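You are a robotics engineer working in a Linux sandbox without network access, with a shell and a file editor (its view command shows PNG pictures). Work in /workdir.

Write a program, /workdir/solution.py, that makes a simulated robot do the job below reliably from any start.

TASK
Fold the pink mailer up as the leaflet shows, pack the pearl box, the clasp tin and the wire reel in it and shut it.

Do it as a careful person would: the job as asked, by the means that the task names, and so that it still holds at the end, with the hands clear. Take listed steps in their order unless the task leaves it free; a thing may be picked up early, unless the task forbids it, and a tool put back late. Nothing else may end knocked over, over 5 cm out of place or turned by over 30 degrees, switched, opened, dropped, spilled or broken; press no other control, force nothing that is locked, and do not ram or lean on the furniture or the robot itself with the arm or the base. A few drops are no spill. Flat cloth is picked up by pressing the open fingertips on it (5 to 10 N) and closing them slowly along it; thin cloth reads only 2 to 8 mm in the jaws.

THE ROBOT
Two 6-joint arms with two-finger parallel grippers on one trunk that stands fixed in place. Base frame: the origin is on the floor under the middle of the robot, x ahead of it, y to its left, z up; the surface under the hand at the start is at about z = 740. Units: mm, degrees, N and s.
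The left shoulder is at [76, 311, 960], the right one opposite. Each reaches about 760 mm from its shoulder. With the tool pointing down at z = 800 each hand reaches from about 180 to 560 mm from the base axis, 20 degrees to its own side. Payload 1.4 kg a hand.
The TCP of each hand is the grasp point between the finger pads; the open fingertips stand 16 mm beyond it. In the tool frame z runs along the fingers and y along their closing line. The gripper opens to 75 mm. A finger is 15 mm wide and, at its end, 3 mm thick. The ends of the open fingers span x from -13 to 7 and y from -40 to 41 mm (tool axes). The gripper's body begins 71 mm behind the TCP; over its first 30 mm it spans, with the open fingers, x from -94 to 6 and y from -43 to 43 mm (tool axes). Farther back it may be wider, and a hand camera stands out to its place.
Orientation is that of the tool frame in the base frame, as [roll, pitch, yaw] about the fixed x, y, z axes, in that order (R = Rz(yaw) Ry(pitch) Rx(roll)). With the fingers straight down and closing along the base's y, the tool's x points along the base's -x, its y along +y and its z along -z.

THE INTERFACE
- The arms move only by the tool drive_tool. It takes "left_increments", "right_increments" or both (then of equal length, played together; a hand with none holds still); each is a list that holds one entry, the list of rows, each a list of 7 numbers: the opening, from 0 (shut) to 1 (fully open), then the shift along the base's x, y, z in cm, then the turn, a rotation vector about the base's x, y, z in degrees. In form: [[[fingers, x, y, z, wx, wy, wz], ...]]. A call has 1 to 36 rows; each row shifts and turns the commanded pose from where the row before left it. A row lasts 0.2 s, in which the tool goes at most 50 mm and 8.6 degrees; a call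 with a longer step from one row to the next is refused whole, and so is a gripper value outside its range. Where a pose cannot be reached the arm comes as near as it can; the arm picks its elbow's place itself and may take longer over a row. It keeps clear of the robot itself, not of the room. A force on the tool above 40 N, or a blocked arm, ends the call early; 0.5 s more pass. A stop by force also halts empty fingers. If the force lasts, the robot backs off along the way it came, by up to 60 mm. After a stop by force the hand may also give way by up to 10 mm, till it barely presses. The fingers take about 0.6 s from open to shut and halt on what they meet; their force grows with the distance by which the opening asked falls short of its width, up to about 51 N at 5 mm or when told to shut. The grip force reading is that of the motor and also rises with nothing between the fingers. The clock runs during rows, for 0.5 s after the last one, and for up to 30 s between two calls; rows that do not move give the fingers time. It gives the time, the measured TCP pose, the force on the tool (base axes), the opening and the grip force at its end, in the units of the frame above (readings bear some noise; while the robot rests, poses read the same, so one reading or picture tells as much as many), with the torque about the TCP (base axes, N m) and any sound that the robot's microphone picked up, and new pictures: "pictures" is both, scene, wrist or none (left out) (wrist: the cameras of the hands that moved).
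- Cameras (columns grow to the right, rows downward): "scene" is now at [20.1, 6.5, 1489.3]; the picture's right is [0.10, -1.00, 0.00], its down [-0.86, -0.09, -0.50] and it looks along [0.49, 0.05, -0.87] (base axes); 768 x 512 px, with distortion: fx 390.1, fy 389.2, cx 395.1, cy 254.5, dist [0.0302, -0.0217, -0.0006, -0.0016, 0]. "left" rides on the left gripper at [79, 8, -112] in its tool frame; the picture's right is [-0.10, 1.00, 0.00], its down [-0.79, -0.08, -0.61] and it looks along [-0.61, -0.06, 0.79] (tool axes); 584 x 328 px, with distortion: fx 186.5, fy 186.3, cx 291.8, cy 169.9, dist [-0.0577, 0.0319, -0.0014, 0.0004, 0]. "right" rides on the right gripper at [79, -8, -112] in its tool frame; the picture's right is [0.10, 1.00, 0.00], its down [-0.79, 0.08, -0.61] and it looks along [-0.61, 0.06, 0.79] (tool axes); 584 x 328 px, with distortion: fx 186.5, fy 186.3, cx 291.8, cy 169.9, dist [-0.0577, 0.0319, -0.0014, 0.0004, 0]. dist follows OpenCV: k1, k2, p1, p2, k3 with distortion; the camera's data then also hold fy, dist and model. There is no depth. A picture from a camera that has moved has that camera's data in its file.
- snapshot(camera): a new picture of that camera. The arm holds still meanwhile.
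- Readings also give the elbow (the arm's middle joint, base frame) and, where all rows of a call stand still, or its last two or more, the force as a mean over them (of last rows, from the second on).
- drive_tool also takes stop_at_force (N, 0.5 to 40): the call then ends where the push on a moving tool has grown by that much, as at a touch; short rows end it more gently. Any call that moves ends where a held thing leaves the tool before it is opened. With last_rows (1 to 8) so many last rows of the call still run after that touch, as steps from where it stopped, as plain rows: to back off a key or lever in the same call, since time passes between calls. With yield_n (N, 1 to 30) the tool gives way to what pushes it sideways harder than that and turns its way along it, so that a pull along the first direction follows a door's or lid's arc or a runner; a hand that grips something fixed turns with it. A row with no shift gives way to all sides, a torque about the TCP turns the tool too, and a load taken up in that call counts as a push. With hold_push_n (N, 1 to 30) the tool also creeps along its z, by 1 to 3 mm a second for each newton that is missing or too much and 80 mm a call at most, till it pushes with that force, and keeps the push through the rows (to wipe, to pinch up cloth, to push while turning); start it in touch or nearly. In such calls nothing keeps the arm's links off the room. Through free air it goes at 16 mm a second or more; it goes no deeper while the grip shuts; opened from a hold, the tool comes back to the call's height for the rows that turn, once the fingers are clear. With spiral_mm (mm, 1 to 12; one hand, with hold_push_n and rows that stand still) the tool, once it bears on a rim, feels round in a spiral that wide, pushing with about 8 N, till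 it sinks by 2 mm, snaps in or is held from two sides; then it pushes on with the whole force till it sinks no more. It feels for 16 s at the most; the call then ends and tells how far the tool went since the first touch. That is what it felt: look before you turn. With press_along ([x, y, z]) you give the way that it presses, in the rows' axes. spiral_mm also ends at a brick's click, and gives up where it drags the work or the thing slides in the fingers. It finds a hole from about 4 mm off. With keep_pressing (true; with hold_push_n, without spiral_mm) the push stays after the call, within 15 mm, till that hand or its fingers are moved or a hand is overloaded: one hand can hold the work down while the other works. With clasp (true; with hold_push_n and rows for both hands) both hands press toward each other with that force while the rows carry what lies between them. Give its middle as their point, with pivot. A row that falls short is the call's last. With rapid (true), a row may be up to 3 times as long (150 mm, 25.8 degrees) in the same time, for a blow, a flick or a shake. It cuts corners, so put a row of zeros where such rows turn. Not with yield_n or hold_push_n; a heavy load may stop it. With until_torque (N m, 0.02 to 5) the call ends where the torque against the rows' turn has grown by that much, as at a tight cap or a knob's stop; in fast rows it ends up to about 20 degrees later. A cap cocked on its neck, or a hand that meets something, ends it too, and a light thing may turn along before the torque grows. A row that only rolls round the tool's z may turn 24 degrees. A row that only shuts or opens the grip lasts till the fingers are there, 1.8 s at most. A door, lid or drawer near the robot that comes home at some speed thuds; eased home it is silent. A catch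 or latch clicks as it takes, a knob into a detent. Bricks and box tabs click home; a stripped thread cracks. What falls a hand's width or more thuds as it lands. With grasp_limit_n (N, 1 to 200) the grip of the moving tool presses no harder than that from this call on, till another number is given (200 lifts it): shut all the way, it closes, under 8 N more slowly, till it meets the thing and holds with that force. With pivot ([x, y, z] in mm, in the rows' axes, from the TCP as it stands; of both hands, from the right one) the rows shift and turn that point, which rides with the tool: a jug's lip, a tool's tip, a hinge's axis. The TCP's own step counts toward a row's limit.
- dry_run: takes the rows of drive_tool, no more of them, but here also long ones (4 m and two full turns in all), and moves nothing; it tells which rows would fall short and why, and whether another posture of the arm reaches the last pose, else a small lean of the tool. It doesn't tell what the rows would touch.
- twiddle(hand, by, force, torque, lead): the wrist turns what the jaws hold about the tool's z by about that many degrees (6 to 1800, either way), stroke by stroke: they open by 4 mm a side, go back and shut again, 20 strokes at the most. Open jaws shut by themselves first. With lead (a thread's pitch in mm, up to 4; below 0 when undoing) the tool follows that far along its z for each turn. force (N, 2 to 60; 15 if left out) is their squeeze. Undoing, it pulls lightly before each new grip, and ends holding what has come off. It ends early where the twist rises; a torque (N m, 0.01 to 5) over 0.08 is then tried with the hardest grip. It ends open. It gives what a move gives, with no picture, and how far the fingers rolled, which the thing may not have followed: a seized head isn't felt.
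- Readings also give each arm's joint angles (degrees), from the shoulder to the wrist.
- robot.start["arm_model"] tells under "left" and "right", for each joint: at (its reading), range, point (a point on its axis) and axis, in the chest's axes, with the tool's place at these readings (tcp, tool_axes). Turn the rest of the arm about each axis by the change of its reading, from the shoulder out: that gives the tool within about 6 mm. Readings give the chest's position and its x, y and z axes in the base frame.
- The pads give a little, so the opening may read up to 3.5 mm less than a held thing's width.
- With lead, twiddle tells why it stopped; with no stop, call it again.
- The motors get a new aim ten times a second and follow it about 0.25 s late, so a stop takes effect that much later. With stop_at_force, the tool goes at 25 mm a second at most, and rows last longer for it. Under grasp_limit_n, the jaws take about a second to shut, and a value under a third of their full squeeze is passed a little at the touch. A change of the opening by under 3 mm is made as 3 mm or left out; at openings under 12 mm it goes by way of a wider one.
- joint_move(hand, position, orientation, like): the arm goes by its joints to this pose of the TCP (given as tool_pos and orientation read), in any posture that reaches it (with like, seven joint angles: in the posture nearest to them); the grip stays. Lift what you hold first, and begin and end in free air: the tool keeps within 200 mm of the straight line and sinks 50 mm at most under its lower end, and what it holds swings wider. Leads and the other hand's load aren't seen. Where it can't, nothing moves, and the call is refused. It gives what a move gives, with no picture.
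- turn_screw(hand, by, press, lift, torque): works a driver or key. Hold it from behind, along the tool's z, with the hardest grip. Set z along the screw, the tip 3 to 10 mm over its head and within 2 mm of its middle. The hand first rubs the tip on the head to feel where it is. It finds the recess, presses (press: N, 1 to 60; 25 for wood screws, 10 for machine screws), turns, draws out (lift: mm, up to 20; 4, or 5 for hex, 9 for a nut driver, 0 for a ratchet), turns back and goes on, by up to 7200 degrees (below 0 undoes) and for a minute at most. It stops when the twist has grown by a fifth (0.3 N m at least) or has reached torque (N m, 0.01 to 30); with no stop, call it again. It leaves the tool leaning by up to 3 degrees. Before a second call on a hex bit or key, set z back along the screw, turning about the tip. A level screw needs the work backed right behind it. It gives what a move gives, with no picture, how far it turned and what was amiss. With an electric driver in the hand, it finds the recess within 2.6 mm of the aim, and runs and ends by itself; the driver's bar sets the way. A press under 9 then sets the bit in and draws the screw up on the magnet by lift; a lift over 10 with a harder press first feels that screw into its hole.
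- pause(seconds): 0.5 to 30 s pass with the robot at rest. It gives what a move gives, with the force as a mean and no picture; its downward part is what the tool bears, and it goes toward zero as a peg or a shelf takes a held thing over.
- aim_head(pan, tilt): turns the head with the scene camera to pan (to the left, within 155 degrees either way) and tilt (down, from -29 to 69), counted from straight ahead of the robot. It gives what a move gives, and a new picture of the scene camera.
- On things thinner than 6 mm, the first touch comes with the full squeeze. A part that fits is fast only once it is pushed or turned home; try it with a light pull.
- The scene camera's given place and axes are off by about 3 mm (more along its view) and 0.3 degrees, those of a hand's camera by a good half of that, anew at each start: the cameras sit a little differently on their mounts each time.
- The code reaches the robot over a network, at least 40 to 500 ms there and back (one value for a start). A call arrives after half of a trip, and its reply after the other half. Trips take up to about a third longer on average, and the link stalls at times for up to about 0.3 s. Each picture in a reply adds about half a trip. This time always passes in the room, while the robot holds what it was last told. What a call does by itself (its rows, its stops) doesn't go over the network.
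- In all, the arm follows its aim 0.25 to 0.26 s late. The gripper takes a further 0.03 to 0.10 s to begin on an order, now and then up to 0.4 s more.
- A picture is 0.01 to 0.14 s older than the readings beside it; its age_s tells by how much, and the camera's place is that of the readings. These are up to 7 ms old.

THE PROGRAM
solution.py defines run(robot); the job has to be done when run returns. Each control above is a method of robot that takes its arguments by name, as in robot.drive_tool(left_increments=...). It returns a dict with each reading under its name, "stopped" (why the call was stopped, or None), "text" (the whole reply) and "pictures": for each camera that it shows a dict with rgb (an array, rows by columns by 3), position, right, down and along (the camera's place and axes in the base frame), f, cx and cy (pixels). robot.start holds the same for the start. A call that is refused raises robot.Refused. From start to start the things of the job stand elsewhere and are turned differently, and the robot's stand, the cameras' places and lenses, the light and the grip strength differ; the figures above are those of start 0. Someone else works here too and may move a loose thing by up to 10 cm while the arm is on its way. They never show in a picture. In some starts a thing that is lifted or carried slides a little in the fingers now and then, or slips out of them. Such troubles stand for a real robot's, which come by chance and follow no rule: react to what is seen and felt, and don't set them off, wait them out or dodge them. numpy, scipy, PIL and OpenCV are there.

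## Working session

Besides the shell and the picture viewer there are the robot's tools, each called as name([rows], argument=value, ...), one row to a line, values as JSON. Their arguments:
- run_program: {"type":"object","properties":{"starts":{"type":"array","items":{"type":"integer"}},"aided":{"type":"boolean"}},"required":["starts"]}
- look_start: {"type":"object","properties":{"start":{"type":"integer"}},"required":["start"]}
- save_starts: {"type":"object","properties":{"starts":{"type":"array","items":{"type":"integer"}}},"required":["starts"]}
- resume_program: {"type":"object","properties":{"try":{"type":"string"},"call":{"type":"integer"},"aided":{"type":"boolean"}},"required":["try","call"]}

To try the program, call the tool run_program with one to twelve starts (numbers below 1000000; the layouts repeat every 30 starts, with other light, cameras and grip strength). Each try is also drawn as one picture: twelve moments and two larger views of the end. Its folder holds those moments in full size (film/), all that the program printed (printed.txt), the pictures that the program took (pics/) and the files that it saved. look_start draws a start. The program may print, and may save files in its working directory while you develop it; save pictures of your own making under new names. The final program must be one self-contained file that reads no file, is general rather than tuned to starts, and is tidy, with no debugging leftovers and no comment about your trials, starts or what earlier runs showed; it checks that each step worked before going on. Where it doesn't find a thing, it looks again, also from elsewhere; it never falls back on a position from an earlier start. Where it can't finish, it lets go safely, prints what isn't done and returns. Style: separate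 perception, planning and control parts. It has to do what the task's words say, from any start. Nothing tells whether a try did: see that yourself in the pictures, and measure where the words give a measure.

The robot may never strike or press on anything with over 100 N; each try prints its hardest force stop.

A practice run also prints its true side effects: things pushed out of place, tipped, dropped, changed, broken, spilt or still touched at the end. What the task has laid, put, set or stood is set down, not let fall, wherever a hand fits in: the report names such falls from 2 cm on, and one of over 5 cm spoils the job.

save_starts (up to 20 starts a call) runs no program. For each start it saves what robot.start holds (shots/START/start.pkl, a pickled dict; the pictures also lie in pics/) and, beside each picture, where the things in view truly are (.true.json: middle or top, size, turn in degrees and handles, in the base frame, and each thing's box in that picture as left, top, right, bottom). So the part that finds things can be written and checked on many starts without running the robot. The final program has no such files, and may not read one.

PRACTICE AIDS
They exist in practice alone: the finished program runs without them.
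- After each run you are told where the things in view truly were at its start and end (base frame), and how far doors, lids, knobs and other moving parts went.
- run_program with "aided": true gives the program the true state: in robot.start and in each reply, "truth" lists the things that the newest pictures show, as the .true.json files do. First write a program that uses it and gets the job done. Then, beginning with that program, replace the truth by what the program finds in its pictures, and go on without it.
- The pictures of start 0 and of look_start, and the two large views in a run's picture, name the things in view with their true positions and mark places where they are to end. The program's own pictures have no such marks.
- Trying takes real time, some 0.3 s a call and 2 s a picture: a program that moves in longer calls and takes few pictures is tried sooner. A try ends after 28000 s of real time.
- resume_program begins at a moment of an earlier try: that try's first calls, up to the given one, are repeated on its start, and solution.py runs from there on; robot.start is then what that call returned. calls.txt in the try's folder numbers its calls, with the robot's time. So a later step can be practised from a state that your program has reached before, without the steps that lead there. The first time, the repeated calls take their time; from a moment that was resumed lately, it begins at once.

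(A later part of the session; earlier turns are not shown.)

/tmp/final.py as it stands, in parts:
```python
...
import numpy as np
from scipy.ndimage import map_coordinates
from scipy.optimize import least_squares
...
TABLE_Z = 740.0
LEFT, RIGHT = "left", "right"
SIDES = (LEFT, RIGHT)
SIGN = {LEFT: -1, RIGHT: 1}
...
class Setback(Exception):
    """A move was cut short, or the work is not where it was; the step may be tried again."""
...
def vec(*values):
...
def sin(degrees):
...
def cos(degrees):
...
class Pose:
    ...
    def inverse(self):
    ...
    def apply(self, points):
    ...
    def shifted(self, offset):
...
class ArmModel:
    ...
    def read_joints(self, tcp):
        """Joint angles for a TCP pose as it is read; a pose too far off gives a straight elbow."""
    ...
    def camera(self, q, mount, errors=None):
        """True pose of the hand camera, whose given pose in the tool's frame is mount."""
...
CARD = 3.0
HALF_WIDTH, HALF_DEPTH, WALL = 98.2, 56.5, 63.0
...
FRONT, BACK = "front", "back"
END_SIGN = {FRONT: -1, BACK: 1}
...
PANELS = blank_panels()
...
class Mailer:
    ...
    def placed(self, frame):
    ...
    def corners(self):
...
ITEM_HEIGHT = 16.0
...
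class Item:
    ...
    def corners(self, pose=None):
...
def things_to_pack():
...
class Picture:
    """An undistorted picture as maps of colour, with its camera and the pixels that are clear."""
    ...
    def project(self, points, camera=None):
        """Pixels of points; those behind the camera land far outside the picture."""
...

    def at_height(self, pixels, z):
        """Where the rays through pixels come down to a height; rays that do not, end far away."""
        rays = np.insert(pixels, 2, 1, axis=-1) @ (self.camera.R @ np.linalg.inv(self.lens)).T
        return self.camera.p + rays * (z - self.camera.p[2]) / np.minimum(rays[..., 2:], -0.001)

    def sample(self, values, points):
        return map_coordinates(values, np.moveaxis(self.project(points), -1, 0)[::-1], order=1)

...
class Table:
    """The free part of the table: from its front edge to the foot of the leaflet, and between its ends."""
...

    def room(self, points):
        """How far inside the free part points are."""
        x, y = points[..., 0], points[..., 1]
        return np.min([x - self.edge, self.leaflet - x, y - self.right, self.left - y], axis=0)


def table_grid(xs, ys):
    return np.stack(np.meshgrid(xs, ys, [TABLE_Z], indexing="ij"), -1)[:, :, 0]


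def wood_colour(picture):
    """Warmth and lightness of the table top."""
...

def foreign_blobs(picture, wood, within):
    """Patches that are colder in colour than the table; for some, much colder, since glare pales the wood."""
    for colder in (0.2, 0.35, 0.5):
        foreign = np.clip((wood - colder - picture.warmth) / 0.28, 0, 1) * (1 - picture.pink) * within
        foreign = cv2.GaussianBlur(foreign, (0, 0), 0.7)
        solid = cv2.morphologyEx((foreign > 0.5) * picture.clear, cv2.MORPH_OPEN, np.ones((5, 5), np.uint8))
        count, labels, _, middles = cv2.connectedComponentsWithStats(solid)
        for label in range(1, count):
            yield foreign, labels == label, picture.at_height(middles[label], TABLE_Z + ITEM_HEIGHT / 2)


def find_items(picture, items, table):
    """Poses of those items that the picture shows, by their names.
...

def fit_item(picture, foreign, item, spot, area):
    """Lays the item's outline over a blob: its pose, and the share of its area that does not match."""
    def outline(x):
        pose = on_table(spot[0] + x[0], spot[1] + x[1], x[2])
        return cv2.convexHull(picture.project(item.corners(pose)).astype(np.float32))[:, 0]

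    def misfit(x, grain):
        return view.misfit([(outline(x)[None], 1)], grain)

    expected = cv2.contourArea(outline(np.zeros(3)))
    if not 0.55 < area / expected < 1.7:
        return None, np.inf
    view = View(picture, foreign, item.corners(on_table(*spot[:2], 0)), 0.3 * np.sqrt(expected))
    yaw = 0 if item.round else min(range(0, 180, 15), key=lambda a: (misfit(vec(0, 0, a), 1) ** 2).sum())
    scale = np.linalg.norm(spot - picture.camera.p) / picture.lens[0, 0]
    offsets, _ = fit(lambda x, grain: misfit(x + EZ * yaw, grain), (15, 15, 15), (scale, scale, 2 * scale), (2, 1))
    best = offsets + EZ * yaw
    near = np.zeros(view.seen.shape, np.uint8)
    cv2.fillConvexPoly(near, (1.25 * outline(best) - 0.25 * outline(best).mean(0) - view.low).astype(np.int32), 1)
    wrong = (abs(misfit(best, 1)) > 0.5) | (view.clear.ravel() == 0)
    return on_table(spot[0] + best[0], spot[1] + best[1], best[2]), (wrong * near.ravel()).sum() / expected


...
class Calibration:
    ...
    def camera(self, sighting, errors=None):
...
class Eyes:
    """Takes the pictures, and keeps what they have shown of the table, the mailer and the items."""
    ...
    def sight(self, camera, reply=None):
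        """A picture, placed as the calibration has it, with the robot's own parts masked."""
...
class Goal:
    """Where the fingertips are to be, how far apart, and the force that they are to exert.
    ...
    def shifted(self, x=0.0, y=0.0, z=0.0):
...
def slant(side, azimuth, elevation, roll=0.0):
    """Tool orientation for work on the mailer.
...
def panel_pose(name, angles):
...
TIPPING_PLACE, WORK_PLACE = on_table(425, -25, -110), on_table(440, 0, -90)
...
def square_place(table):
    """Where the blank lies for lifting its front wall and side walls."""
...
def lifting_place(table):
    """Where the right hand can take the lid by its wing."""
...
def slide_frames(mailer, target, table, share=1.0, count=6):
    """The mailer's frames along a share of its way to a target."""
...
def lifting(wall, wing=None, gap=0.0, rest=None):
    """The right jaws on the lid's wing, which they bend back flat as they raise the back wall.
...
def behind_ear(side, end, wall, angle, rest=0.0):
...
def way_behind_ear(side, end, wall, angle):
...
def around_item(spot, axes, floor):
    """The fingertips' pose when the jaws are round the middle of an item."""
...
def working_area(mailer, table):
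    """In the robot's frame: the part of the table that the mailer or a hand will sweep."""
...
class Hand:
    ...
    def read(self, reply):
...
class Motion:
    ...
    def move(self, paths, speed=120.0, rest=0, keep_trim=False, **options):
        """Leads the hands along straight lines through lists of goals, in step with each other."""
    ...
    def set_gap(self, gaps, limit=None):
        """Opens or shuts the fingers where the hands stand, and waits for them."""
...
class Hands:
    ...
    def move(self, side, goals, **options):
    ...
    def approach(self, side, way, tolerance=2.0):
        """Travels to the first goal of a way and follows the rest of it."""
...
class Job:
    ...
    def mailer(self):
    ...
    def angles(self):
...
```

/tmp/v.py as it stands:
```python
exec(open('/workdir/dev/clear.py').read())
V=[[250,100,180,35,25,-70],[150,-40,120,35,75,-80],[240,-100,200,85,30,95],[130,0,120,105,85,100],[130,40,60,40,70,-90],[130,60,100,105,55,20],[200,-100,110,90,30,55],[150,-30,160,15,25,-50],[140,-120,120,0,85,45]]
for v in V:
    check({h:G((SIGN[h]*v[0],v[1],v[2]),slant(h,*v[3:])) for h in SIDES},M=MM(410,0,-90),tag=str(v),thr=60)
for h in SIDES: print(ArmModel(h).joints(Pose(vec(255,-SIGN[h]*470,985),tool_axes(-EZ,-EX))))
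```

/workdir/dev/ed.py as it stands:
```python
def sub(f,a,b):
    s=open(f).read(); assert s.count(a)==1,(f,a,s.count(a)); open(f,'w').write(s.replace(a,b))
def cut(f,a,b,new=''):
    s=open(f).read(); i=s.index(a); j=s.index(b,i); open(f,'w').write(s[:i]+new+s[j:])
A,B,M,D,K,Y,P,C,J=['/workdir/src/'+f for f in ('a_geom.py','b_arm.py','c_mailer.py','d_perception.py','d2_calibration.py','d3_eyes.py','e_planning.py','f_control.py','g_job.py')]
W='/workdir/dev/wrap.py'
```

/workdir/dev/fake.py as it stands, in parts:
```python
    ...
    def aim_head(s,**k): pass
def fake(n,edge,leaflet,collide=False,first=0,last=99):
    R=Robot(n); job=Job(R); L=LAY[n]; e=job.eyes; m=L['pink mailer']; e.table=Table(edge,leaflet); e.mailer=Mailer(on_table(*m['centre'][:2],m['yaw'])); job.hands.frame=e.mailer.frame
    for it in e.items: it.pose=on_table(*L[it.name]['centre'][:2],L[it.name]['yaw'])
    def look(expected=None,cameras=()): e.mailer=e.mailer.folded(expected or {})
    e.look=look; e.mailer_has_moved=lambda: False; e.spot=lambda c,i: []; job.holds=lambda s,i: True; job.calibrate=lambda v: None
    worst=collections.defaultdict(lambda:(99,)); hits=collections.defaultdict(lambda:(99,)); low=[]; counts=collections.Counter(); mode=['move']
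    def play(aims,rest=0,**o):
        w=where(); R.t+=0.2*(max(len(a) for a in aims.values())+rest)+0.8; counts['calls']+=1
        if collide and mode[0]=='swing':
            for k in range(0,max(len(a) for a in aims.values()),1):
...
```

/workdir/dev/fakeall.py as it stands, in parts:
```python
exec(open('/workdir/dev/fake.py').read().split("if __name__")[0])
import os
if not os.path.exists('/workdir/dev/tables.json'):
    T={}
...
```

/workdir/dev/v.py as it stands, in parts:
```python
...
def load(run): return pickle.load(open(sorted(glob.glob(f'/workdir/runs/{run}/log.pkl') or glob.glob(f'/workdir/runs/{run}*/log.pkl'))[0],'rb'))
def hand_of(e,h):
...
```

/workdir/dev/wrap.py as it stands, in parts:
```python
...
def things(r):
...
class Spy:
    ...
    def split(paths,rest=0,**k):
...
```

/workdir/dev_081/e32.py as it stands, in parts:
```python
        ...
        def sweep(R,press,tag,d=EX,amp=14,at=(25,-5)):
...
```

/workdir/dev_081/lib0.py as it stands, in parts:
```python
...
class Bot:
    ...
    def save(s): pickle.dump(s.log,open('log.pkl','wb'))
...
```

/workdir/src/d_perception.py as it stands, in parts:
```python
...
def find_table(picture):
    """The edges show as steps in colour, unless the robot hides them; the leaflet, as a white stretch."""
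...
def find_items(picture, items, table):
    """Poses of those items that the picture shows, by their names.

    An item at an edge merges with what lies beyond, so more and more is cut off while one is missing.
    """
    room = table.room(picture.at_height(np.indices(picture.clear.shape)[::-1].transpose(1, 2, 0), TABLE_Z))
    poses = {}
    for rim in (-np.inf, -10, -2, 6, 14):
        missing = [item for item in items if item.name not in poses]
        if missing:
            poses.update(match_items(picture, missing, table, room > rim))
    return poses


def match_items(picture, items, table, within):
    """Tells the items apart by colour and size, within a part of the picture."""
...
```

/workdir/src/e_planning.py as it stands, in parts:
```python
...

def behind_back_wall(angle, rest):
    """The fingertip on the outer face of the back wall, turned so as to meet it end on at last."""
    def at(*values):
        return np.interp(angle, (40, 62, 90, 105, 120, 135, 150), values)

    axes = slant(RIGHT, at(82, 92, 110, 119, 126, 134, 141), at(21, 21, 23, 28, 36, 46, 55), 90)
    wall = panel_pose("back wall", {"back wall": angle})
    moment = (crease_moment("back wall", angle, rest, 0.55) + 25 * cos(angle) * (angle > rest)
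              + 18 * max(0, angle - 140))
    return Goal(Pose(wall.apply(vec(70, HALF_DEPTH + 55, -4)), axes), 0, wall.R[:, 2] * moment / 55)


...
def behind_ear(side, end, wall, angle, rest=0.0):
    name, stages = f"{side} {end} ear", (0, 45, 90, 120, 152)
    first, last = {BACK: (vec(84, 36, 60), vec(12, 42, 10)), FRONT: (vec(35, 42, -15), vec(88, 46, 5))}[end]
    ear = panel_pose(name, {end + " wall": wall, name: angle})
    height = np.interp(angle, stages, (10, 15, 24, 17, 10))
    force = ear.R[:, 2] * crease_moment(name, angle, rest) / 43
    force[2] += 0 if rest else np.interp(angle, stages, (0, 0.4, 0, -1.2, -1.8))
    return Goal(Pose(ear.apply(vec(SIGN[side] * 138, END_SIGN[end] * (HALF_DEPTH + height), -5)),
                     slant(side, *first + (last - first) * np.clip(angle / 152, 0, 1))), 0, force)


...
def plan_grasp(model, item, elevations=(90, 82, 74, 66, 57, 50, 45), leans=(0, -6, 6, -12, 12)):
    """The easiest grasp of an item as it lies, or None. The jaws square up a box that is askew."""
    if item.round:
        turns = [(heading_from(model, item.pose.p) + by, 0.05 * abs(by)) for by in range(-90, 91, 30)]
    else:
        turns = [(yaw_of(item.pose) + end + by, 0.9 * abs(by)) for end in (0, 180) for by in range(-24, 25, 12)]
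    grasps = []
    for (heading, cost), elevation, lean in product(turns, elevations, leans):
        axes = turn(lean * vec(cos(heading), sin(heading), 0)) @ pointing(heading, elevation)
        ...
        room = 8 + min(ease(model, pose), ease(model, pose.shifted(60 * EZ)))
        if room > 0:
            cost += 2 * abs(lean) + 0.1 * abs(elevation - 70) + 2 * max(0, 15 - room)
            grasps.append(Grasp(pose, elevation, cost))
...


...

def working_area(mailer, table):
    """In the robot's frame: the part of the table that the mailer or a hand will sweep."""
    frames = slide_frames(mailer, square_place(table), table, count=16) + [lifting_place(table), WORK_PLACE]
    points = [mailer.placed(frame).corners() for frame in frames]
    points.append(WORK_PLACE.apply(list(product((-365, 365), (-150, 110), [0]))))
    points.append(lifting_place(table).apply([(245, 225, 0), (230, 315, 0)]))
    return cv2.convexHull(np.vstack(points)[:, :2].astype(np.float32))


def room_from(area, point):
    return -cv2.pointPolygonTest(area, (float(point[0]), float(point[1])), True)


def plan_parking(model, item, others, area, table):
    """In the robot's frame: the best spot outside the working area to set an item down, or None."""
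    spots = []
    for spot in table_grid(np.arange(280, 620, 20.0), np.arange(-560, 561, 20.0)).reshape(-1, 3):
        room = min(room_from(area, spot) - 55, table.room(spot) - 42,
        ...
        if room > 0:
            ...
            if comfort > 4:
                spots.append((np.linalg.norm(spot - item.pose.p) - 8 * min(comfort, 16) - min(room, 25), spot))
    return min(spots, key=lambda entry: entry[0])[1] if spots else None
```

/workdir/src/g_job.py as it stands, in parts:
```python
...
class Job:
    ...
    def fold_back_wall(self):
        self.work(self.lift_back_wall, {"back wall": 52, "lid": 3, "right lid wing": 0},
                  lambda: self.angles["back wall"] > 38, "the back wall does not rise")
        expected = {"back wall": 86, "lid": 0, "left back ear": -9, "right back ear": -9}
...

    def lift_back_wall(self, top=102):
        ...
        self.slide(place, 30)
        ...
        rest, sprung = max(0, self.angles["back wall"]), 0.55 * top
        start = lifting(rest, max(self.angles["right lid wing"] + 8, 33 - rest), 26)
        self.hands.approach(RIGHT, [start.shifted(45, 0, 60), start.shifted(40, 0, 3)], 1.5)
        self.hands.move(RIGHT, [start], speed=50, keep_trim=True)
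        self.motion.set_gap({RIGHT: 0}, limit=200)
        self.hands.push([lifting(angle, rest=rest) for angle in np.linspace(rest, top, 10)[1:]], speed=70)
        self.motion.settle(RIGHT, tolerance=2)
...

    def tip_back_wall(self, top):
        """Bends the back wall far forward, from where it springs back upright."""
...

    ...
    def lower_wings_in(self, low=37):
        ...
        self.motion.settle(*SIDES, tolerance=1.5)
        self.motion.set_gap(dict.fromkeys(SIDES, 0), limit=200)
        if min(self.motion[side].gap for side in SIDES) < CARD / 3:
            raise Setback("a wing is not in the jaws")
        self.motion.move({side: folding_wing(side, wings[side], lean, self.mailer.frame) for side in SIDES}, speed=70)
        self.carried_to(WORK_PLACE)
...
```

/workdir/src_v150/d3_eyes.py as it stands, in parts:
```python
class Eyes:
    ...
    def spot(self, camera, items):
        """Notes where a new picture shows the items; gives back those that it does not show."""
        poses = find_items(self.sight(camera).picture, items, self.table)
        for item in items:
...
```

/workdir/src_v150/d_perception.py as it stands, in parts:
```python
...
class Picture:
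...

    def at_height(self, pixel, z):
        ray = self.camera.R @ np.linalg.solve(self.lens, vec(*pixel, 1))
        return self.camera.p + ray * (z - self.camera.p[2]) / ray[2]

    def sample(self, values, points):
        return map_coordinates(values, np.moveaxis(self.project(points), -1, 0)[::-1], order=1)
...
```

```bash
cd /workdir; cat > dev/foreign.py <<'E'
# pictures of an unlogged run, placed with the calibration of a logged run of the same start
exec(open('/workdir/dev/v.py').read().split("if __name__")[0])
from PIL import Image
def shot(f):
    j=json.load(open(f[:-4]+'.json')); j['rgb']=np.array(Image.open(f).convert('RGB')); j.setdefault('f',j.get('fx')); return j
def cam_of(j): return Pose(vec(*j['position']),Rotation.from_matrix(np.column_stack([j['right'],j['down'],j['along']])).as_matrix())
def eyes_for(logged):
    L=load(logged); e=L['log'][-1]; hands={}; mount={}
    for h in SIDES:
        x=[x for x in L['log'] if h in x['r']['pictures'] and 'left_tool_pos' in x['r']][0]; hands[h]=hand_of(x,h); hands[h].model.errors=e['errors'][h]; mount[h]=hands[h].tcp.inverse()@cam_of(x['r']['pictures'][h])
    E=Eyes(None,hands); E.calibration.scene_errors=e['scene']; E.backdrop=L['backdrop']
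    def place(h,f,gap=75):
        H=hands[h]; H.tcp=cam_of(shot(f))@mount[h].inverse(); H.q=H.model.read_joints(H.tcp); H.gap=gap
    return E,place,L
E
cat > /tmp/t.py <<'E'
exec(open('/workdir/dev/foreign.py').read())
import time
R='/workdir/runs/151_start78/pics/'
E,place,L=eyes_for('152_start78'); T=Table(336,808,-488,746)
for n,l,r in (('713_right',682-1,713),('714_scene',681,713),('717_scene',718,719),('718_left',718,719),('719_right',718,719),('721_scene',722,723),('726_scene',727,728),('728_right',727,728),('732_scene',733,734)):
    place(LEFT,R+f'{l}_left.png'); place(RIGHT,R+f'{r}_right.png'); c=n.split('_')[1]
    p=E.sight(c,dict(pictures={c:shot(R+n+'.png')})).picture; t=time.time(); r=find_items(p,things_to_pack(),T); print(n,{k:v.p[:2] for k,v in r.items()},round(time.time()-t,2))
    if n in('713_right','717_scene'):
        room=T.room(p.at_height(np.indices(p.clear.shape)[::-1].transpose(1,2,0),TABLE_Z)); w,wl=wood_colour(p); print(w,wl)
        for rim in (-10,-2,6,14):
            for f,b,s in foreign_blobs(p,w,room>rim):
                if np.linalg.norm(s[:2]-(522,-484))<60: print('  ',rim,s,b.sum(),fit_item(p,f,things_to_pack()[2],s,b.sum())[1])
E
python3 /tmp/t.py
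```

```text
713_right {} 0.09
0.64510965 4.404317
   -10 [ 463. -490.  748.] 490 inf
   -10 [ 526. -481.  748.] 1118 0.3825132386029215
   -10 [ 526. -482.  748.] 1038 0.39603646314657354
   -10 [ 525. -482.  748.] 940 inf
   -2 [ 526. -477.  748.] 739 inf
   -2 [ 525. -477.  748.] 694 inf
   -2 [ 526. -478.  748.] 623 inf
   6 [ 527. -473.  748.] 405 inf
   6 [ 527. -473.  748.] 371 inf
   6 [ 526. -473.  748.] 319 inf
   14 [ 529. -468.  748.] 95 inf
   14 [ 530. -468.  748.] 71 inf
   14 [ 531. -468.  748.] 25 inf
714_scene {'pearl box': array([433.,   1.]), 'clasp tin': array([440.,  56.])} 0.15
717_scene {'pearl box': array([433.,   1.]), 'clasp tin': array([440.,  56.])} 0.13
0.69111526 4.2995844
   -10 [ 545. -481.  748.] 221 0.39661617631206625
   -10 [ 530. -480.  748.] 135 0.3761940955712688
   -10 [ 528. -482.  748.] 94 inf
   -2 [ 526. -474.  748.] 79 inf
   -2 [ 526. -475.  748.] 62 inf
   -2 [ 526. -476.  748.] 35 inf
   6 [ 529. -469.  748.] 25 inf
718_left {} 0.19
719_right {'pearl box': array([434.,  24.]), 'wire reel': array([ 523., -483.])} 0.09
721_scene {'pearl box': array([433.,   1.]), 'clasp tin': array([440.,  56.])} 0.13
726_scene {'clasp tin': array([439.,  55.]), 'pearl box': array([432.,  -1.])} 0.13
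728_right {'pearl box': array([434.,  23.]), 'wire reel': array([ 522., -483.])} 0.1
732_scene {'pearl box': array([435.,   1.]), 'clasp tin': array([442.,  57.])} 0.12
```

```bash
cd /workdir; sed -i 's/for rim in (-np.inf, -10, -2, 6, 14):/for rim in (-np.inf, -24, -16, -8, 0, 10):/' src/d_perception.py; sh dev/build.sh dev; sed -i 's/for rim in (-10,-2,6,14)/for rim in (-24,-16)/' /tmp/t.py; python3 /tmp/t.py; cat > dev/itemreg.py <<'E'
exec(open('/workdir/dev/foreign.py').read())
import collections
C=collections.Counter()
for run in sys.argv[1:]:
    L=load(run); d=glob.glob(f'/workdir/runs/{run}*/pics')[0]; files=sorted(glob.glob(d+'/*.png')); files=[f for f in files if not f.split('/')[-1].startswith('000')]
    seq=[(e,c) for e in L['log'] for c in e['r']['pictures']]; by={c:[f for f in files if f.endswith(c+'.png')] for c in ('scene',)+SIDES}; k=collections.Counter(); last=None; T=None; true={}
    for e in L['log']:
        if 'left_tool_pos' in e['r']: last=e
        for x in things(e['r']):
            if 'pink' not in x['name']: true[x['name']]=vec(*x['centre'])
        for c in e['r']['pictures']:
            f=by[c][k[c]]; k[c]+=1
            if last is None or e['call']=='aim_head': continue
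            hands={h:hand_of(last,h) for h in SIDES}; E=Eyes(None,hands); E.calibration.scene_errors=e['scene']
            p=E.sight(c,dict(pictures={c:shot(f)})).picture
            if T is None: T=find_table(p)
            if e['n']<12 or (e['where'] not in('find','pick','put_in') and k[c]%4): continue
            a=match_items(p,things_to_pack(),T,1); b=find_items(p,things_to_pack(),T); C['pics']+=1
            for n,v in b.items():
                bad=np.linalg.norm(v.p[:2]-true[n][:2])>25; C[n in a,bad]+=1
                if bad and (n not in a or e['where'] in('find','pick','put_in')): print(run,e['n'],e['where'],f.split('/')[-1],n,v.p[:2],true[n][:2],'old' if n in a else 'NEW')
print(C)
E
timeout 550 python3 dev/itemreg.py 150_start68 150_start69 150_start70 150_start71 150_start72 150_start73 150_start74 150_start75 143_start60 143_start61 143_start64
```

```text
2376 /tmp/final.py
713_right {} 0.14
0.64510965 4.404317
   -24 [ 514. -494.  748.] 4535 inf
   -24 [ 557. -491.  748.] 2595 inf
   -24 [ 554. -491.  748.] 2317 inf
   -16 [ 465. -493.  748.] 950 inf
   -16 [ 544. -487.  748.] 2006 0.37134073282109253
   -16 [ 542. -487.  748.] 1780 0.3619141730337697
   -16 [ 533. -486.  748.] 1440 0.3509263426535684
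714_scene {'pearl box': array([433.,   1.]), 'clasp tin': array([440.,  56.])} 0.22
717_scene {'pearl box': array([433.,   1.]), 'clasp tin': array([440.,  56.])} 0.16
0.69111526 4.2995844
   -16 [ 515. -487.  748.] 1172 inf
   -16 [ 568. -488.  748.] 294 0.6206375584241924
718_left {} 0.21
719_right {'pearl box': array([434.,  24.]), 'wire reel': array([ 524., -487.])} 0.1
721_scene {'pearl box': array([433.,   1.]), 'clasp tin': array([440.,  56.])} 0.15
726_scene {'clasp tin': array([439.,  55.]), 'pearl box': array([432.,  -1.])} 0.17
728_right {'pearl box': array([434.,  23.]), 'wire reel': array([ 521., -486.])} 0.11
732_scene {'pearl box': array([435.,   1.]), 'clasp tin': array([442.,  57.])} 0.14
150_start68 19 pick 024_left.png pearl box [569. 178.] [666. 266.] old
150_start68 25 pick 032_left.png pearl box [566. 176.] [666. 266.] old
150_start68 82 calibrate 100_right.png pearl box [417. 475.] [592. 402.] NEW
150_start68 84 calibrate 103_left.png pearl box [ 253. -482.] [592. 402.] NEW
150_start68 356 take_front_wall 389_scene.png wire reel [ 697. -612.] [ 505. -413.] NEW
150_start68 566 pick 603_right.png pearl box [ 392. -611.] [428.   0.] NEW
150_start69 13 pick 017_left.png wire reel [618. 606.] [ 372. -323.] NEW
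150_start69 92 calibrate 111_right.png pearl box [574. 465.] [421. 436.] NEW
150_start71 68 calibrate 085_right.png pearl box [199. 459.] [403. 438.] NEW
150_start71 92 attempt 114_right.png pearl box [310. 494.] [403. 438.] NEW
150_start71 314 attempt 345_left.png pearl box [ 232. -512.] [403. 438.] NEW
150_start73 142 attempt 167_right.png pearl box [ 372. -433.] [334. 420.] NEW
150_start74 18 pick 022_left.png wire reel [735.  57.] [ 553. -277.] NEW
150_start74 79 calibrate 096_left.png pearl box [ 364. -277.] [422. 439.] NEW
150_start74 401 attempt 432_left.png pearl box [ 642. -564.] [422. 439.] NEW
150_start75 273 attempt 302_right.png pearl box [404. 455.] [495. 434.] NEW
150_start75 300 attempt 330_left.png pearl box [ 655. -591.] [495. 434.] NEW
150_start75 441 attempt 475_right.png pearl box [406. 450.] [495. 434.] NEW
143_start60 76 calibrate 094_right.png pearl box [387. 469.] [507. 431.] NEW
143_start60 489 pick 524_left.png wire reel [723. 635.] [ 473. -441.] NEW
143_start60 587 attempt 622_left.png pearl box [ 631. -518.] [447.  -6.] NEW
143_start61 13 pick 016_left.png wire reel [599. -53.] [ 413. -388.] NEW
143_start61 70 calibrate 086_right.png pearl box [479. 429.] [367. 433.] NEW
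Counter({(True, np.False_): 549, 'pics': 441, (True, np.True_): 29, (False, np.True_): 21, (False, np.False_): 10})
```

```bash
cd /workdir; python3 - <<'E'
exec(open('/workdir/dev/ed.py').read())
cut(D,"def foreign_blobs(","def fit_item",'''def foreign_maps(picture, wood, wood_light):
    """Maps of what is colder in colour than the table; for some, much colder, since glare pales the wood.

    The last two keep a blue or a black thing at the table's edge apart from the pale room behind it.
    """
    def colder(by):
        return np.clip((wood - by - picture.warmth) / 0.28, 0, 1) * (1 - picture.pink)

    black = colder(0.35) * np.clip((wood_light + 0.1 - picture.light) / 0.3, 0, 1)
    return [colder(0.2), colder(0.35), colder(0.5)] + [
        np.maximum(strict, binary_fill_holes(strict > 0.5)) for strict in (colder(1.1), black)]


def foreign_blobs(picture, wood, wood_light):
    for foreign in foreign_maps(picture, wood, wood_light):
        foreign = cv2.GaussianBlur(foreign, (0, 0), 0.7)
        solid = cv2.morphologyEx((foreign > 0.5) * picture.clear, cv2.MORPH_OPEN, np.ones((5, 5), np.uint8))
        count, labels, _, middles = cv2.connectedComponentsWithStats(solid)
        for label in range(1, count):
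            yield foreign, labels == label, picture.at_height(middles[label], TABLE_Z + ITEM_HEIGHT / 2)


def find_items(picture, items, table):
    """Poses of those items that the picture shows whole, told apart by colour and size."""
    wood, wood_light = wood_colour(picture)
    best = {}
    for foreign, blob, spot in foreign_blobs(picture, wood, wood_light):
        if table.room(spot) < -12 or picture.camera.inverse().apply(spot)[2] < 0:
            continue
        blue = np.percentile(picture.warmth[blob], 30) < wood - 1.1
        dark = np.percentile(picture.light[blob], 30) < wood_light - 0.1
        name = "clasp tin" if blue else "wire reel" if dark else "pearl box"
        for item in (i for i in items if i.name == name):
            pose, error = fit_item(picture, foreign, item, spot, blob.sum())
            if error < best.get(name, (None, 0.3))[1]:
                best[name] = pose, error
    return {name: pose for name, (pose, _) in best.items()}


''')
cut(D,"    def at_height(","    def sample(",'''    def at_height(self, pixel, z):
        ray = self.camera.R @ np.linalg.solve(self.lens, vec(*pixel, 1))
        return self.camera.p + ray * (z - self.camera.p[2]) / ray[2]

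''')
cut(D,"    def room(self, points):","def table_grid",'''    def room(self, point):
        """How far inside the free part a point is."""
        return min(point[0] - self.edge, self.leaflet - point[0], point[1] - self.right, self.left - point[1])


''')
sub(A,"import map_coordinates","import binary_fill_holes, map_coordinates")
s=open('/workdir/dev/itemreg.py').read()
s=s.replace("a=match_items(p,things_to_pack(),T,1); b=find_items(p,things_to_pack(),T);","b=find_items(p,things_to_pack(),T); full=foreign_maps; foreign_maps=lambda *a: full(*a)[:3]; a=find_items(p,things_to_pack(),T); foreign_maps=full;")
s=s.replace("C[n in a,bad]+=1","C[n in a,bool(bad)]+=1\n                if n in a and np.linalg.norm(v.p-a[n].p)>2.5: print('diff',run,f.split('/')[-1],n,v.p[:2],a[n].p[:2],true[n][:2])")
open('/workdir/dev/itemreg.py','w').write(s)
s=open('/tmp/t.py').read(); open('/tmp/t.py','w').write(s[:s.index("    if n in(")])
E
sh dev/build.sh dev; python3 /tmp/t.py; timeout 550 python3 dev/itemreg.py 150_start68 150_start69 150_start70 150_start71 150_start72 150_start73 150_start74 150_start75 143_start60 143_start61 143_start62 143_start63 143_start64 143_start65 143_start66 143_start67
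```

```text
2371 /tmp/final.py
713_right {'wire reel': array([ 524., -487.])} 0.03
714_scene {'pearl box': array([433.,   1.]), 'clasp tin': array([440.,  56.])} 0.07
717_scene {'pearl box': array([433.,   1.]), 'clasp tin': array([440.,  56.])} 0.06
718_left {} 0.04
719_right {'pearl box': array([434.,  24.])} 0.03
721_scene {'pearl box': array([433.,   1.]), 'clasp tin': array([440.,  56.])} 0.06
726_scene {'clasp tin': array([439.,  55.]), 'pearl box': array([432.,  -1.]), 'wire reel': array([ 518., -481.])} 0.07
728_right {'pearl box': array([434.,  23.])} 0.03
732_scene {'pearl box': array([435.,   1.]), 'clasp tin': array([442.,  57.])} 0.06
150_start68 19 pick 024_left.png pearl box [569. 178.] [666. 266.] old
150_start68 25 pick 032_left.png pearl box [566. 176.] [666. 266.] old
diff 150_start72 631_scene.png wire reel [434. -53.] [433. -51.] [428. -54.]
150_start73 121 confirm 145_scene.png wire reel [595. 758.] [ 537. -440.] NEW
150_start74 191 confirm 216_scene.png wire reel [730. 446.] [ 544. -431.] NEW
150_start75 114 attempt 137_scene.png wire reel [631. 564.] [ 536. -439.] NEW
143_start64 55 confirm 071_scene.png wire reel [624. 753.] [ 521. -440.] NEW
143_start64 137 confirm 162_scene.png wire reel [650. 753.] [ 521. -440.] NEW
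143_start64 179 confirm 206_scene.png wire reel [720. 408.] [ 553. -410.] NEW
143_start66 15 pick 019_left.png clasp tin [666. 475.] [655. 447.] old
Counter({(True, False): 790, 'pics': 639, (True, True): 38, (False, True): 6, (False, False): 1})
```

```bash
cd /workdir; cat > /tmp/t2.py <<'E'
exec(open('/workdir/dev/foreign.py').read())
im=Image.new('RGB',(1400,200)); 
for k,(r,f,xy) in enumerate((('150_start73','145',(595,758)),('150_start74','216',(730,446)),('150_start75','137',(631,564)),('143_start64','071',(624,753)),('143_start64','206',(720,408)),('151_start78','717',(522,-484)),('151_start78','726',(522,-484)))):
    sh=shot(f'/workdir/runs/{r}/pics/{f}_scene.png'); p=Picture(sh); u,v=p.project(vec(*xy,750)).astype(int); rgb=cv2.undistort(sh['rgb'],p.lens,vec(*sh['dist']))
    im.paste(Image.fromarray(rgb).crop((u-25,v-25,u+25,v+25)).resize((200,200),Image.LANCZOS),(k*200,0))
    w,wl=wood_colour(p); o=[]
    for fo,b,s in foreign_blobs(p,w,wl):
        if np.linalg.norm(s[:2]-xy)<30: o.append((int(b.sum()),round(float(fit_item(p,fo,things_to_pack()[2],s,b.sum())[1]),2),round(float(np.percentile(p.light[b],30)-wl),2),round(float(p.light[b].max()-wl),2)))
    print(r,f,o)
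im.save('/tmp/a.png')
E
python3 /tmp/t2.py
```

```text
150_start73 145 [(281, 0.29, -0.42, -0.02)]
150_start74 216 []
150_start75 137 [(122, 0.04, -0.26, -0.03)]
143_start64 071 [(60, inf, -0.35, -0.23), (360, 0.34, -0.38, -0.03)]
143_start64 206 []
151_start78 717 []
151_start78 726 [(285, 0.0, -0.4, 0.82)]
```

View /tmp/a.png

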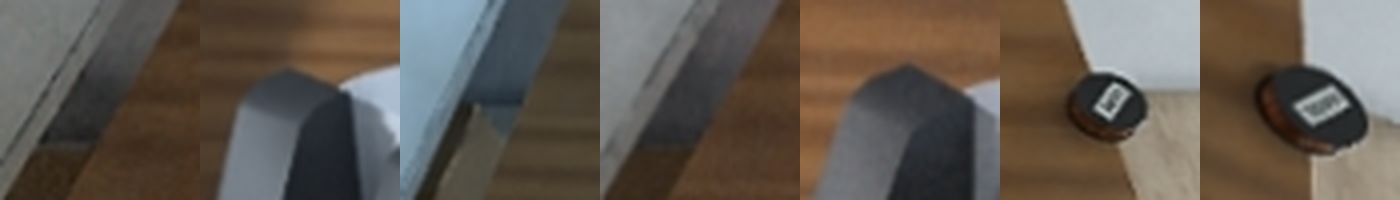

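```bash
cd /workdir; python3 - <<'E'
exec(open('/workdir/dev/ed.py').read())
sub(D,'''        blue = np.percentile(picture.warmth[blob], 30) < wood - 1.1
        dark = np.percentile(picture.light[blob], 30) < wood_light - 0.1
        name = "clasp tin" if blue else "wire reel" if dark else "pearl box"
        for item''','''        name = item_name(picture.warmth[blob] - wood, picture.light[blob] - wood_light)
        for item''')
sub(D,'''def find_items(picture, items, table):''','''def item_name(warmth, light):
    """Which item has these colours, as compared with the wood: blue, pale, or black with a white label."""
    if np.percentile(warmth, 30) < -1.1:
        return "clasp tin"
    if np.percentile(light, 30) > -0.1:
        return "pearl box"
    return "wire reel" if light.max() > np.percentile(light, 30) + 0.6 else None


def find_items(picture, items, table):''')
s=open('/workdir/dev/itemreg.py').read()
s=s.replace("full=foreign_maps; foreign_maps=lambda *a: full(*a)[:3]; a=find_items(p,things_to_pack(),T); foreign_maps=full;","a=OLD['find_items'](p,things_to_pack(),OLD['Table'](T.edge,T.leaflet)); [print('lost',run,f.split('/')[-1],n,a[n].p[:2],true[n][:2]) for n in a if n not in b];")
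s=s.replace("import collections","import collections\nOLD={}; exec(open('/workdir/runs/151_start78/solution.py').read(),OLD)")
s=s.replace("(n not in a or e['where'] in('find','pick','put_in'))","(n not in a or n=='wire reel' or e['where'] in('find','pick','put_in'))")
open('/workdir/dev/itemreg.py','w').write(s)
E
sh dev/build.sh dev; python3 /tmp/t.py | grep -c reel; timeout 550 python3 dev/itemreg.py 150_start68 150_start69 150_start70 150_start71 150_start72 150_start73 150_start74 150_start75 143_start60 143_start61 143_start62 143_start63 143_start64 143_start65 143_start66 143_start67 | cut -c1-110
```

```text
2378 /tmp/final.py
2
150_start68 19 pick 024_left.png pearl box [569. 178.] [666. 266.] old
150_start68 25 pick 032_left.png pearl box [566. 176.] [666. 266.] old
lost 150_start69 566_right.png wire reel [546. 399.] [ 378. -436.]
lost 150_start70 638_right.png wire reel [443.  48.] [447. -56.]
diff 150_start72 631_scene.png wire reel [434. -53.] [433. -51.] [428. -54.]
150_start73 477 attempt 512_right.png wire reel [532. 430.] [ 565. -410.] old
143_start60 92 attempt 114_right.png wire reel [378. 429.] [ 473. -441.] old
lost 143_start60 152_scene.png wire reel [727. 440.] [ 473. -441.]
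143_start61 545 shut 580_right.png wire reel [437.  48.] [436. -66.] old
143_start62 583 shut 621_left.png pearl box [ 231. -265.] [427.   4.] NEW
lost 143_start64 204_right.png wire reel [545. 475.] [ 553. -410.]
lost 143_start64 605_right.png wire reel [429.  12.] [443. -65.]
143_start66 15 pick 019_left.png clasp tin [666. 475.] [655. 447.] old
Counter({(True, False): 790, 'pics': 639, (True, True): 30, (False, False): 1, (False, True): 1})
```

```bash
cd /workdir; python3 - <<'E'
exec(open('/workdir/dev/ed.py').read())
sub(D,"table.room(spot) < -12 or","table.room(spot) < -6 or")
cut(Y,"        poses = find_items(self.sight(camera).picture, items, self.table)","\n\n\n",'''        poses, unseen = find_items(self.sight(camera).picture, items, self.table), []
        for item in items:
            taken = [other.pose.p for other in self.items if other.pose and other is not item]
            if item.name in poses and all(np.linalg.norm(poses[item.name].p - place) > 30 for place in taken):
                item.pose = poses[item.name]
            else:
                unseen.append(item)
        return unseen''')
import json
R={0:-586,1:-680,2:-640,3:-586,4:-484,5:-534,6:-580,7:-536,8:-638,9:-580,10:-686,11:-632,12:-638,13:-488,14:-632,15:-686,16:-490,17:-538,18:-488,19:-590,20:-686,21:-582,22:-640,23:-534,24:-688,25:-482,26:-532,27:-632,28:-640,29:-536}
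T=json.load(open('/workdir/dev/tables.json'))
json.dump({k:v[:2]+[R[int(k)],R[int(k)]+1236] for k,v in T.items()},open('/workdir/dev/tables.json','w'))
sub('/workdir/dev/fake.py',"def fake(n,edge,leaflet,collide","def fake(n,edge,leaflet,right=-490,left=550,collide")
sub('/workdir/dev/fake.py',"Table(edge,leaflet)","Table(edge,leaflet,right,left)")
E
tail -c 300 src/d3_eyes.py | cat -A | tail -5; sh dev/build.sh dev; timeout 580 python3 dev/fakeall.py 1
```

```text
            else:$
                unseen.append(item)$
        return unseen$
$
$
2382 /tmp/final.py
0 [290, 762, -586, 650] [439, -56] -143.0  0 [('pearl', 460, 440), ('clasp', 560, 420), ('wire ', 420, -500)] []
1 [190, 662, -680, 556] [311, -32] -104.0  0 [('pearl', 360, 440), ('clasp', 500, 440), ('wire ', 380, -480)] []
2 [240, 712, -640, 596] [440, -151] 79.0  0 [('pearl', 360, 440), ('clasp', 560, 420), ('wire ', 460, -520)] []
3 [190, 662, -586, 650] [360, 81] -101.0  0 [('pearl', 480, 440), ('clasp', 360, 440), ('wire ', 440, -500)] []
4 [290, 762, -484, 752] [412, 240] -83.0 FAIL 1 the wire reel cannot be moved out of the way 0 [('clasp', 380, 540)] []
5 [290, 762, -534, 702] [428, 72] -102.0  0 [('pearl', 360, 440), ('wire ', 400, -480)] []
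6 [340, 812, -580, 656] [442, 131] -94.0  0 [('pearl', 560, 420), ('clasp', 520, 520), ('wire ', 520, -520)] []
7 [290, 762, -536, 700] [490, 75] -165.0  0 [('clasp', 560, 420), ('wire ', 360, -460)] []
8 [240, 712, -638, 598] [394, -21] -88.0  0 [('pearl', 600, 400), ('clasp', 420, 440), ('wire ', 440, -500)] []
9 [240, 712, -580, 656] [456, -15] 61.0  0 [('pearl', 420, 440), ('clasp', 560, 420), ('wire ', 320, -460)] []
10 [240, 712, -686, 550] [480, -68] 39.0  0 [('pearl', 460, 440), ('clasp', 340, 440), ('wire ', 400, -500)] []
11 [190, 662, -632, 604] [335, -54] -119.0  0 [('pearl', 400, 440), ('clasp', 300, 440), ('wire ', 320, -460)] []
12 [290, 762, -638, 598] [453, 6] -57.0  0 [('pearl', 340, 440), ('wire ', 360, -460)] []
13 [240, 712, -488, 748] [415, 95] -101.0  0 [('clasp', 540, 440), ('wire ', 320, -440)] []
14 [340, 812, -632, 604] [481, 78] -67.0  0 [('pearl', 520, 440), ('clasp', 500, 540), ('wire ', 480, -500)] []
15 [340, 812, -686, 550] [456, -76] -89.0  0 [('pearl', 480, 440), ('clasp', 400, 500), ('wire ', 500, -500)] []
16 [240, 712, -490, 746] [535, 64] 75.0  0 [('clasp', 540, 440), ('wire ', 320, -440)] []
17 [240, 712, -538, 698] [317, 115] -115.0  0 [('pearl', 360, 440), ('clasp', 520, 440), ('wire ', 320, -460)] []
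18 [340, 812, -488, 748] [462, 139] -73.0 FAIL 1 the wire reel cannot be moved out of the way 0 [('clasp', 500, 560)] []
19 [240, 712, -590, 646] [495, 124] -179.0  0 [('clasp', 420, 440), ('wire ', 520, -520)] []
20 [290, 762, -686, 550] [439, -25] -62.0  0 [('pearl', 440, 440), ('clasp', 560, 420), ('wire ', 360, -460)] []
21 [240, 712, -582, 654] [466, 149] 164.0  0 [('pearl', 580, 420), ('wire ', 320, -460)] []
22 [240, 712, -640, 596] [427, 71] -114.0  0 [('clasp', 320, 440), ('wire ', 380, -480)] []
23 [290, 762, -534, 702] [462, 33] -136.0  0 [('clasp', 460, 440), ('wire ', 360, -460)] []
24 [240, 712, -688, 548] [461, -42] -125.0  0 [('pearl', 360, 440), ('clasp', 560, 420), ('wire ', 420, -500)] []
25 [290, 762, -482, 754] [511, 191] 33.0 FAIL 1 the wire reel cannot be moved out of the way 0 [] []
26 [240, 712, -532, 704] [384, 91] -101.0  0 [('clasp', 400, 440), ('wire ', 360, -460)] []
27 [290, 762, -632, 604] [449, -20] -85.0  0 [('pearl', 520, 440), ('wire ', 520, -520)] []
28 [190, 662, -640, 596] [327, 26] -67.0  0 [('pearl', 500, 440), ('wire ', 340, -460)] []
29 [290, 762, -536, 700] [473, 31] -65.0  0 [('pearl', 400, 440), ('clasp', 560, 420), ('wire ', 400, -480)] []
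```

```bash
cd /workdir; python3 - <<'E'
exec(open('/workdir/dev/ed.py').read())
cut(P,"def working_area(","def plan_parking",'''def working_area(mailer, table):
    """In the robot's frame: outlines of the parts of the table that the mailer or a hand will sweep."""
    frames = slide_frames(mailer, square_place(table), table, count=16) + [lifting_place(table), WORK_PLACE]
    blank = [mailer.placed(frame).corners() for frame in frames]
    hands_beside_box = WORK_PLACE.apply(list(product((-365, 365), (-150, 110), [0])))
    hand_at_wing = lifting_place(table).apply([(180, 225, 0), (250, 225, 0), (230, 315, 0), (170, 315, 0)])
    return [cv2.convexHull(points[:, :2].astype(np.float32))
            for points in (np.vstack(blank + [hands_beside_box]), hand_at_wing)]


def room_from(area, point):
    return -max(cv2.pointPolygonTest(outline, (float(point[0]), float(point[1])), True) for outline in area)


''')
sub(P,"np.arange(280, 620, 20.0), np.arange(-560, 561, 20.0))","np.arange(280, 620, 15.0), np.arange(-560, 561, 10.0))")
E
sh dev/build.sh dev; time timeout 580 python3 dev/fakeall.py 1 | cut -d']' -f1,2,3,4 | sed -E "s/[(),']//g; s/ +/ /g"
```

```text
2383 /tmp/final.py
0 [290 762 -586 650] [439 -56] -143.0 0 [pearl 445 440 clasp 550 430 wire 430 -490] [
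1 [190 662 -680 556] [311 -32] -104.0 0 [pearl 355 440 clasp 490 440 wire 355 -430] [
2 [240 712 -640 596] [440 -151] 79.0 0 [pearl 355 440 clasp 550 440 wire 460 -510] [
3 [190 662 -586 650] [360 81] -101.0 0 [pearl 490 440 clasp 370 440 wire 430 -510] [
4 [290 762 -484 752] [412 240] -83.0 0 [clasp 550 490 wire 355 -430] [
5 [290 762 -534 702] [428 72] -102.0 0 [pearl 370 440 wire 370 -430] [
6 [340 812 -580 656] [442 131] -94.0 0 [pearl 550 430 clasp 520 530 wire 520 -520] [
7 [290 762 -536 700] [490 75] -165.0 0 [clasp 550 440 wire 355 -430] [
8 [240 712 -638 598] [394 -21] -88.0 0 [pearl 610 380 clasp 430 440 wire 445 -500] [
9 [240 712 -580 656] [456 -15] 61.0 0 [pearl 415 440 clasp 550 440 wire 355 -430] [
10 [240 712 -686 550] [480 -68] 39.0 0 [pearl 460 440 clasp 325 430 wire 355 -430] [
11 [190 662 -632 604] [335 -54] -119.0 0 [pearl 400 440 clasp 295 430 wire 355 -430] [
12 [290 762 -638 598] [453 6] -57.0 0 [pearl 340 430 wire 355 -430] [
13 [240 712 -488 748] [415 95] -101.0 0 [clasp 535 440 wire 355 -430] [
14 [340 812 -632 604] [481 78] -67.0 0 [pearl 535 440 clasp 430 430 wire 415 -430] [
15 [340 812 -686 550] [456 -76] -89.0 0 [pearl 490 440 clasp 385 430 wire 415 -430] [
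16 [240 712 -490 746] [535 64] 75.0 0 [clasp 550 450 wire 355 -430] [
17 [240 712 -538 698] [317 115] -115.0 0 [pearl 355 440 clasp 520 440 wire 325 -440] [
18 [340 812 -488 748] [462 139] -73.0 0 [clasp 505 560 wire 415 -430] [
19 [240 712 -590 646] [495 124] -179.0 0 [clasp 415 430 wire 355 -430] [
20 [290 762 -686 550] [439 -25] -62.0 0 [pearl 445 440 clasp 550 430 wire 355 -430] [
21 [240 712 -582 654] [466 149] 164.0 0 [pearl 580 430 wire 325 -440] [set_down l 3
22 [240 712 -640 596] [427 71] -114.0 0 [clasp 325 430 wire 355 -430] [
23 [290 762 -534 702] [462 33] -136.0 0 [clasp 445 440 wire 355 -430] [
24 [240 712 -688 548] [461 -42] -125.0 0 [pearl 355 440 clasp 550 440 wire 355 -440] [
25 [290 762 -482 754] [511 191] 33.0 0 [wire 355 -430] [
26 [240 712 -532 704] [384 91] -101.0 0 [clasp 385 430 wire 355 -430] [
27 [290 762 -632 604] [449 -20] -85.0 0 [pearl 505 430 wire 520 -520] [
28 [190 662 -640 596] [327 26] -67.0 0 [pearl 490 430 wire 355 -430] [
29 [290 762 -536 700] [473 31] -65.0 0 [pearl 415 440 clasp 550 440 wire 430 -490] [
real	0m26.996s
user	0m26.785s
sys	0m0.088s
```

```bash
cd /workdir; python3 - <<'E'
exec(open('/workdir/dev/ed.py').read())
sub(P,"        if room > 0:\n            pose = around_item(spot","        if room > -12:\n            pose = around_item(spot")
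sub(P,"""                spots.append((np.linalg.norm(spot - item.pose.p) - 8 * min(comfort, 16) - min(room, 25), spot))
""","""                merit = 8 * min(comfort, 16) + min(room, 25) + 30 * min(room, 0)
                spots.append((np.linalg.norm(spot - item.pose.p) - merit, spot))
""")
sub(P,'''def behind_back_wall(angle, rest):''','''def way_onto_wing(wall, wing):
    """The open jaws come in with the wing's edge between them, as low as the table lets them."""
    slope = max(wing + 8, 33 - wall)
    start = lifting(wall, slope, np.interp(wing, (20, 30), (26, 32)))
    above = max(3, PANELS["right lid wing"].length * sin(wing) + 2 - 34 * sin(slope))
    lid = panel_pose("lid", {"back wall": wall})
    return [start.shifted(45, 0, 60)] + [start.shifted(*lid.R @ vec(out, 0, above)) for out in (40, 18)] + [start]


def behind_back_wall(angle, rest):''')
sub(J,'''        start = lifting(rest, max(self.angles["right lid wing"] + 8, 33 - rest), 26)
        self.hands.approach(RIGHT, [start.shifted(45, 0, 60), start.shifted(40, 0, 3)], 1.5)
        self.hands.move(RIGHT, [start], speed=50, keep_trim=True)
        self.motion.set_gap({RIGHT: 0}, limit=200)
''','''        way = way_onto_wing(rest, self.angles["right lid wing"])
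        self.hands.approach(RIGHT, way[:2], 1.5)
        self.hands.move(RIGHT, way[2:], speed=50, keep_trim=True)
        self.take_wings(RIGHT)
''')
sub(J,'''        self.motion.set_gap(dict.fromkeys(SIDES, 0), limit=200)
        if min(self.motion[side].gap for side in SIDES) < CARD / 3:
            raise Setback("a wing is not in the jaws")
''','''        self.take_wings(*SIDES)
''')
sub(J,'''    def tip_back_wall(self, top):''','''    def take_wings(self, *sides):
        self.motion.set_gap(dict.fromkeys(sides, 0), limit=200)
        if min(self.motion[side].gap for side in sides) < CARD / 3:
            raise Setback("a wing is not in the jaws")

    def tip_back_wall(self, top):''')
sub(J,'''"the back wall does not rise")''','''"the back wall does not rise", tries=5)''')
sub(P,'''    return Goal(Pose(ear.apply(vec(SIGN[side] * 138, END_SIGN[end] * (HALF_DEPTH + height), -5)),
                     slant(side, *first + (last - first) * np.clip(angle / 152, 0, 1))), 0, force)
''','''    x, y, z = ear.apply(vec(SIGN[side] * 138, END_SIGN[end] * (HALF_DEPTH + height), -5))
    axes = slant(side, *first + (last - first) * np.clip(angle / 152, 0, 1))
    return Goal(Pose(vec(x, y, max(z, 10)), axes), 0, force)
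''')
E
sh dev/build.sh dev; cat > /tmp/t.py <<'E'
exec(open('/workdir/dev/v.py').read().split("if __name__")[0])
for w in (13,18,22,27,33,40): print(w,[g.pose.p for g in way_onto_wing(0,w)],'edge',vec(87+52.3*cos(w),1.5+52.3*sin(w)))
for end,wall,a in((BACK,77,-25),(BACK,82,-20),(FRONT,86,-14),(FRONT,66,-5)):
    print(end,wall,[g.pose.p for g in way_behind_ear(RIGHT,end,wall,a)],[behind_ear(RIGHT,end,wall,k).pose.p for k in(0,20,45)])
# gaps on taking the wing, and how low the ear approach got
for run in ['150_start%d'%k for k in range(68,76)]+['143_start%d'%k for k in range(60,68)]:
    L=load(run)['log']; o=[]
    for i,e in enumerate(L):
        if e['where']=='lift_back_wall' and 'left_tool_pos' in e['r'] and e['r']['right_finger_gap']<8 and L[i-1]['r'].get('right_finger_gap',0)>20: o.append((e['r']['right_finger_gap'],round(e['ang']['right lid wing'])))
    print(run,o)
E
python3 /tmp/t.py
```

```text
2397 /tmp/final.py
13 [array([161., 188.,  80.]), array([156., 188.,  23.]), array([134., 188.,  23.]), array([116., 188.,  20.])] edge [138.  13.]
18 [array([161., 188.,  80.]), array([156., 188.,  23.]), array([134., 188.,  23.]), array([116., 188.,  20.])] edge [137.  18.]
22 [array([161., 188.,  80.]), array([156., 188.,  23.]), array([134., 188.,  23.]), array([116., 188.,  20.])] edge [135.  21.]
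27 [array([160., 188.,  81.]), array([155., 188.,  27.]), array([133., 188.,  27.]), array([115., 188.,  21.])] edge [134.  25.]
33 [array([158., 188.,  84.]), array([153., 188.,  32.]), array([131., 188.,  32.]), array([113., 188.,  24.])] edge [131.  30.]
40 [array([155., 188.,  87.]), array([150., 188.,  37.]), array([128., 188.,  37.]), array([110., 188.,  27.])] edge [127.  35.]
back 77 [array([172.,  93.,  70.]), array([147.,  93.,  18.]), array([122.,  93.,  10.])] [array([138.,  64.,  10.]), array([137.,  49.,  16.]), array([129.,  34.,  22.])]
back 82 [array([175.,  89.,  70.]), array([150.,  89.,  18.]), array([125.,  89.,  10.])] [array([138.,  63.,  11.]), array([137.,  48.,  15.]), array([129.,  32.,  20.])]
front 86 [array([178., -85.,  70.]), array([153., -85.,  18.]), array([128., -85.,  10.])] [array([138., -62.,  11.]), array([137., -47.,  14.]), array([129., -31.,  18.])]
front 66 [array([180., -84.,  70.]), array([155., -84.,  18.]), array([130., -84.,  10.])] [array([138., -65.,  10.]), array([137., -52.,  17.]), array([129., -38.,  26.])]
150_start68 [(2.0, 32)]
150_start69 [(2.0, 32)]
150_start70 [(2.0, 32)]
150_start71 [(1.9, 32)]
150_start72 [(2.0, 32)]
150_start73 [(2.0, 32)]
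150_start74 [(2.3, 31)]
150_start75 [(2.1, 32)]
143_start60 [(2.0, 31)]
143_start61 [(2.1, 31)]
143_start62 [(2.0, 31)]
143_start63 [(2.1, 31)]
143_start64 [(2.1, 30)]
143_start65 [(2.0, 36)]
143_start66 [(2.0, 32)]
143_start67 [(1.9, 33)]
```

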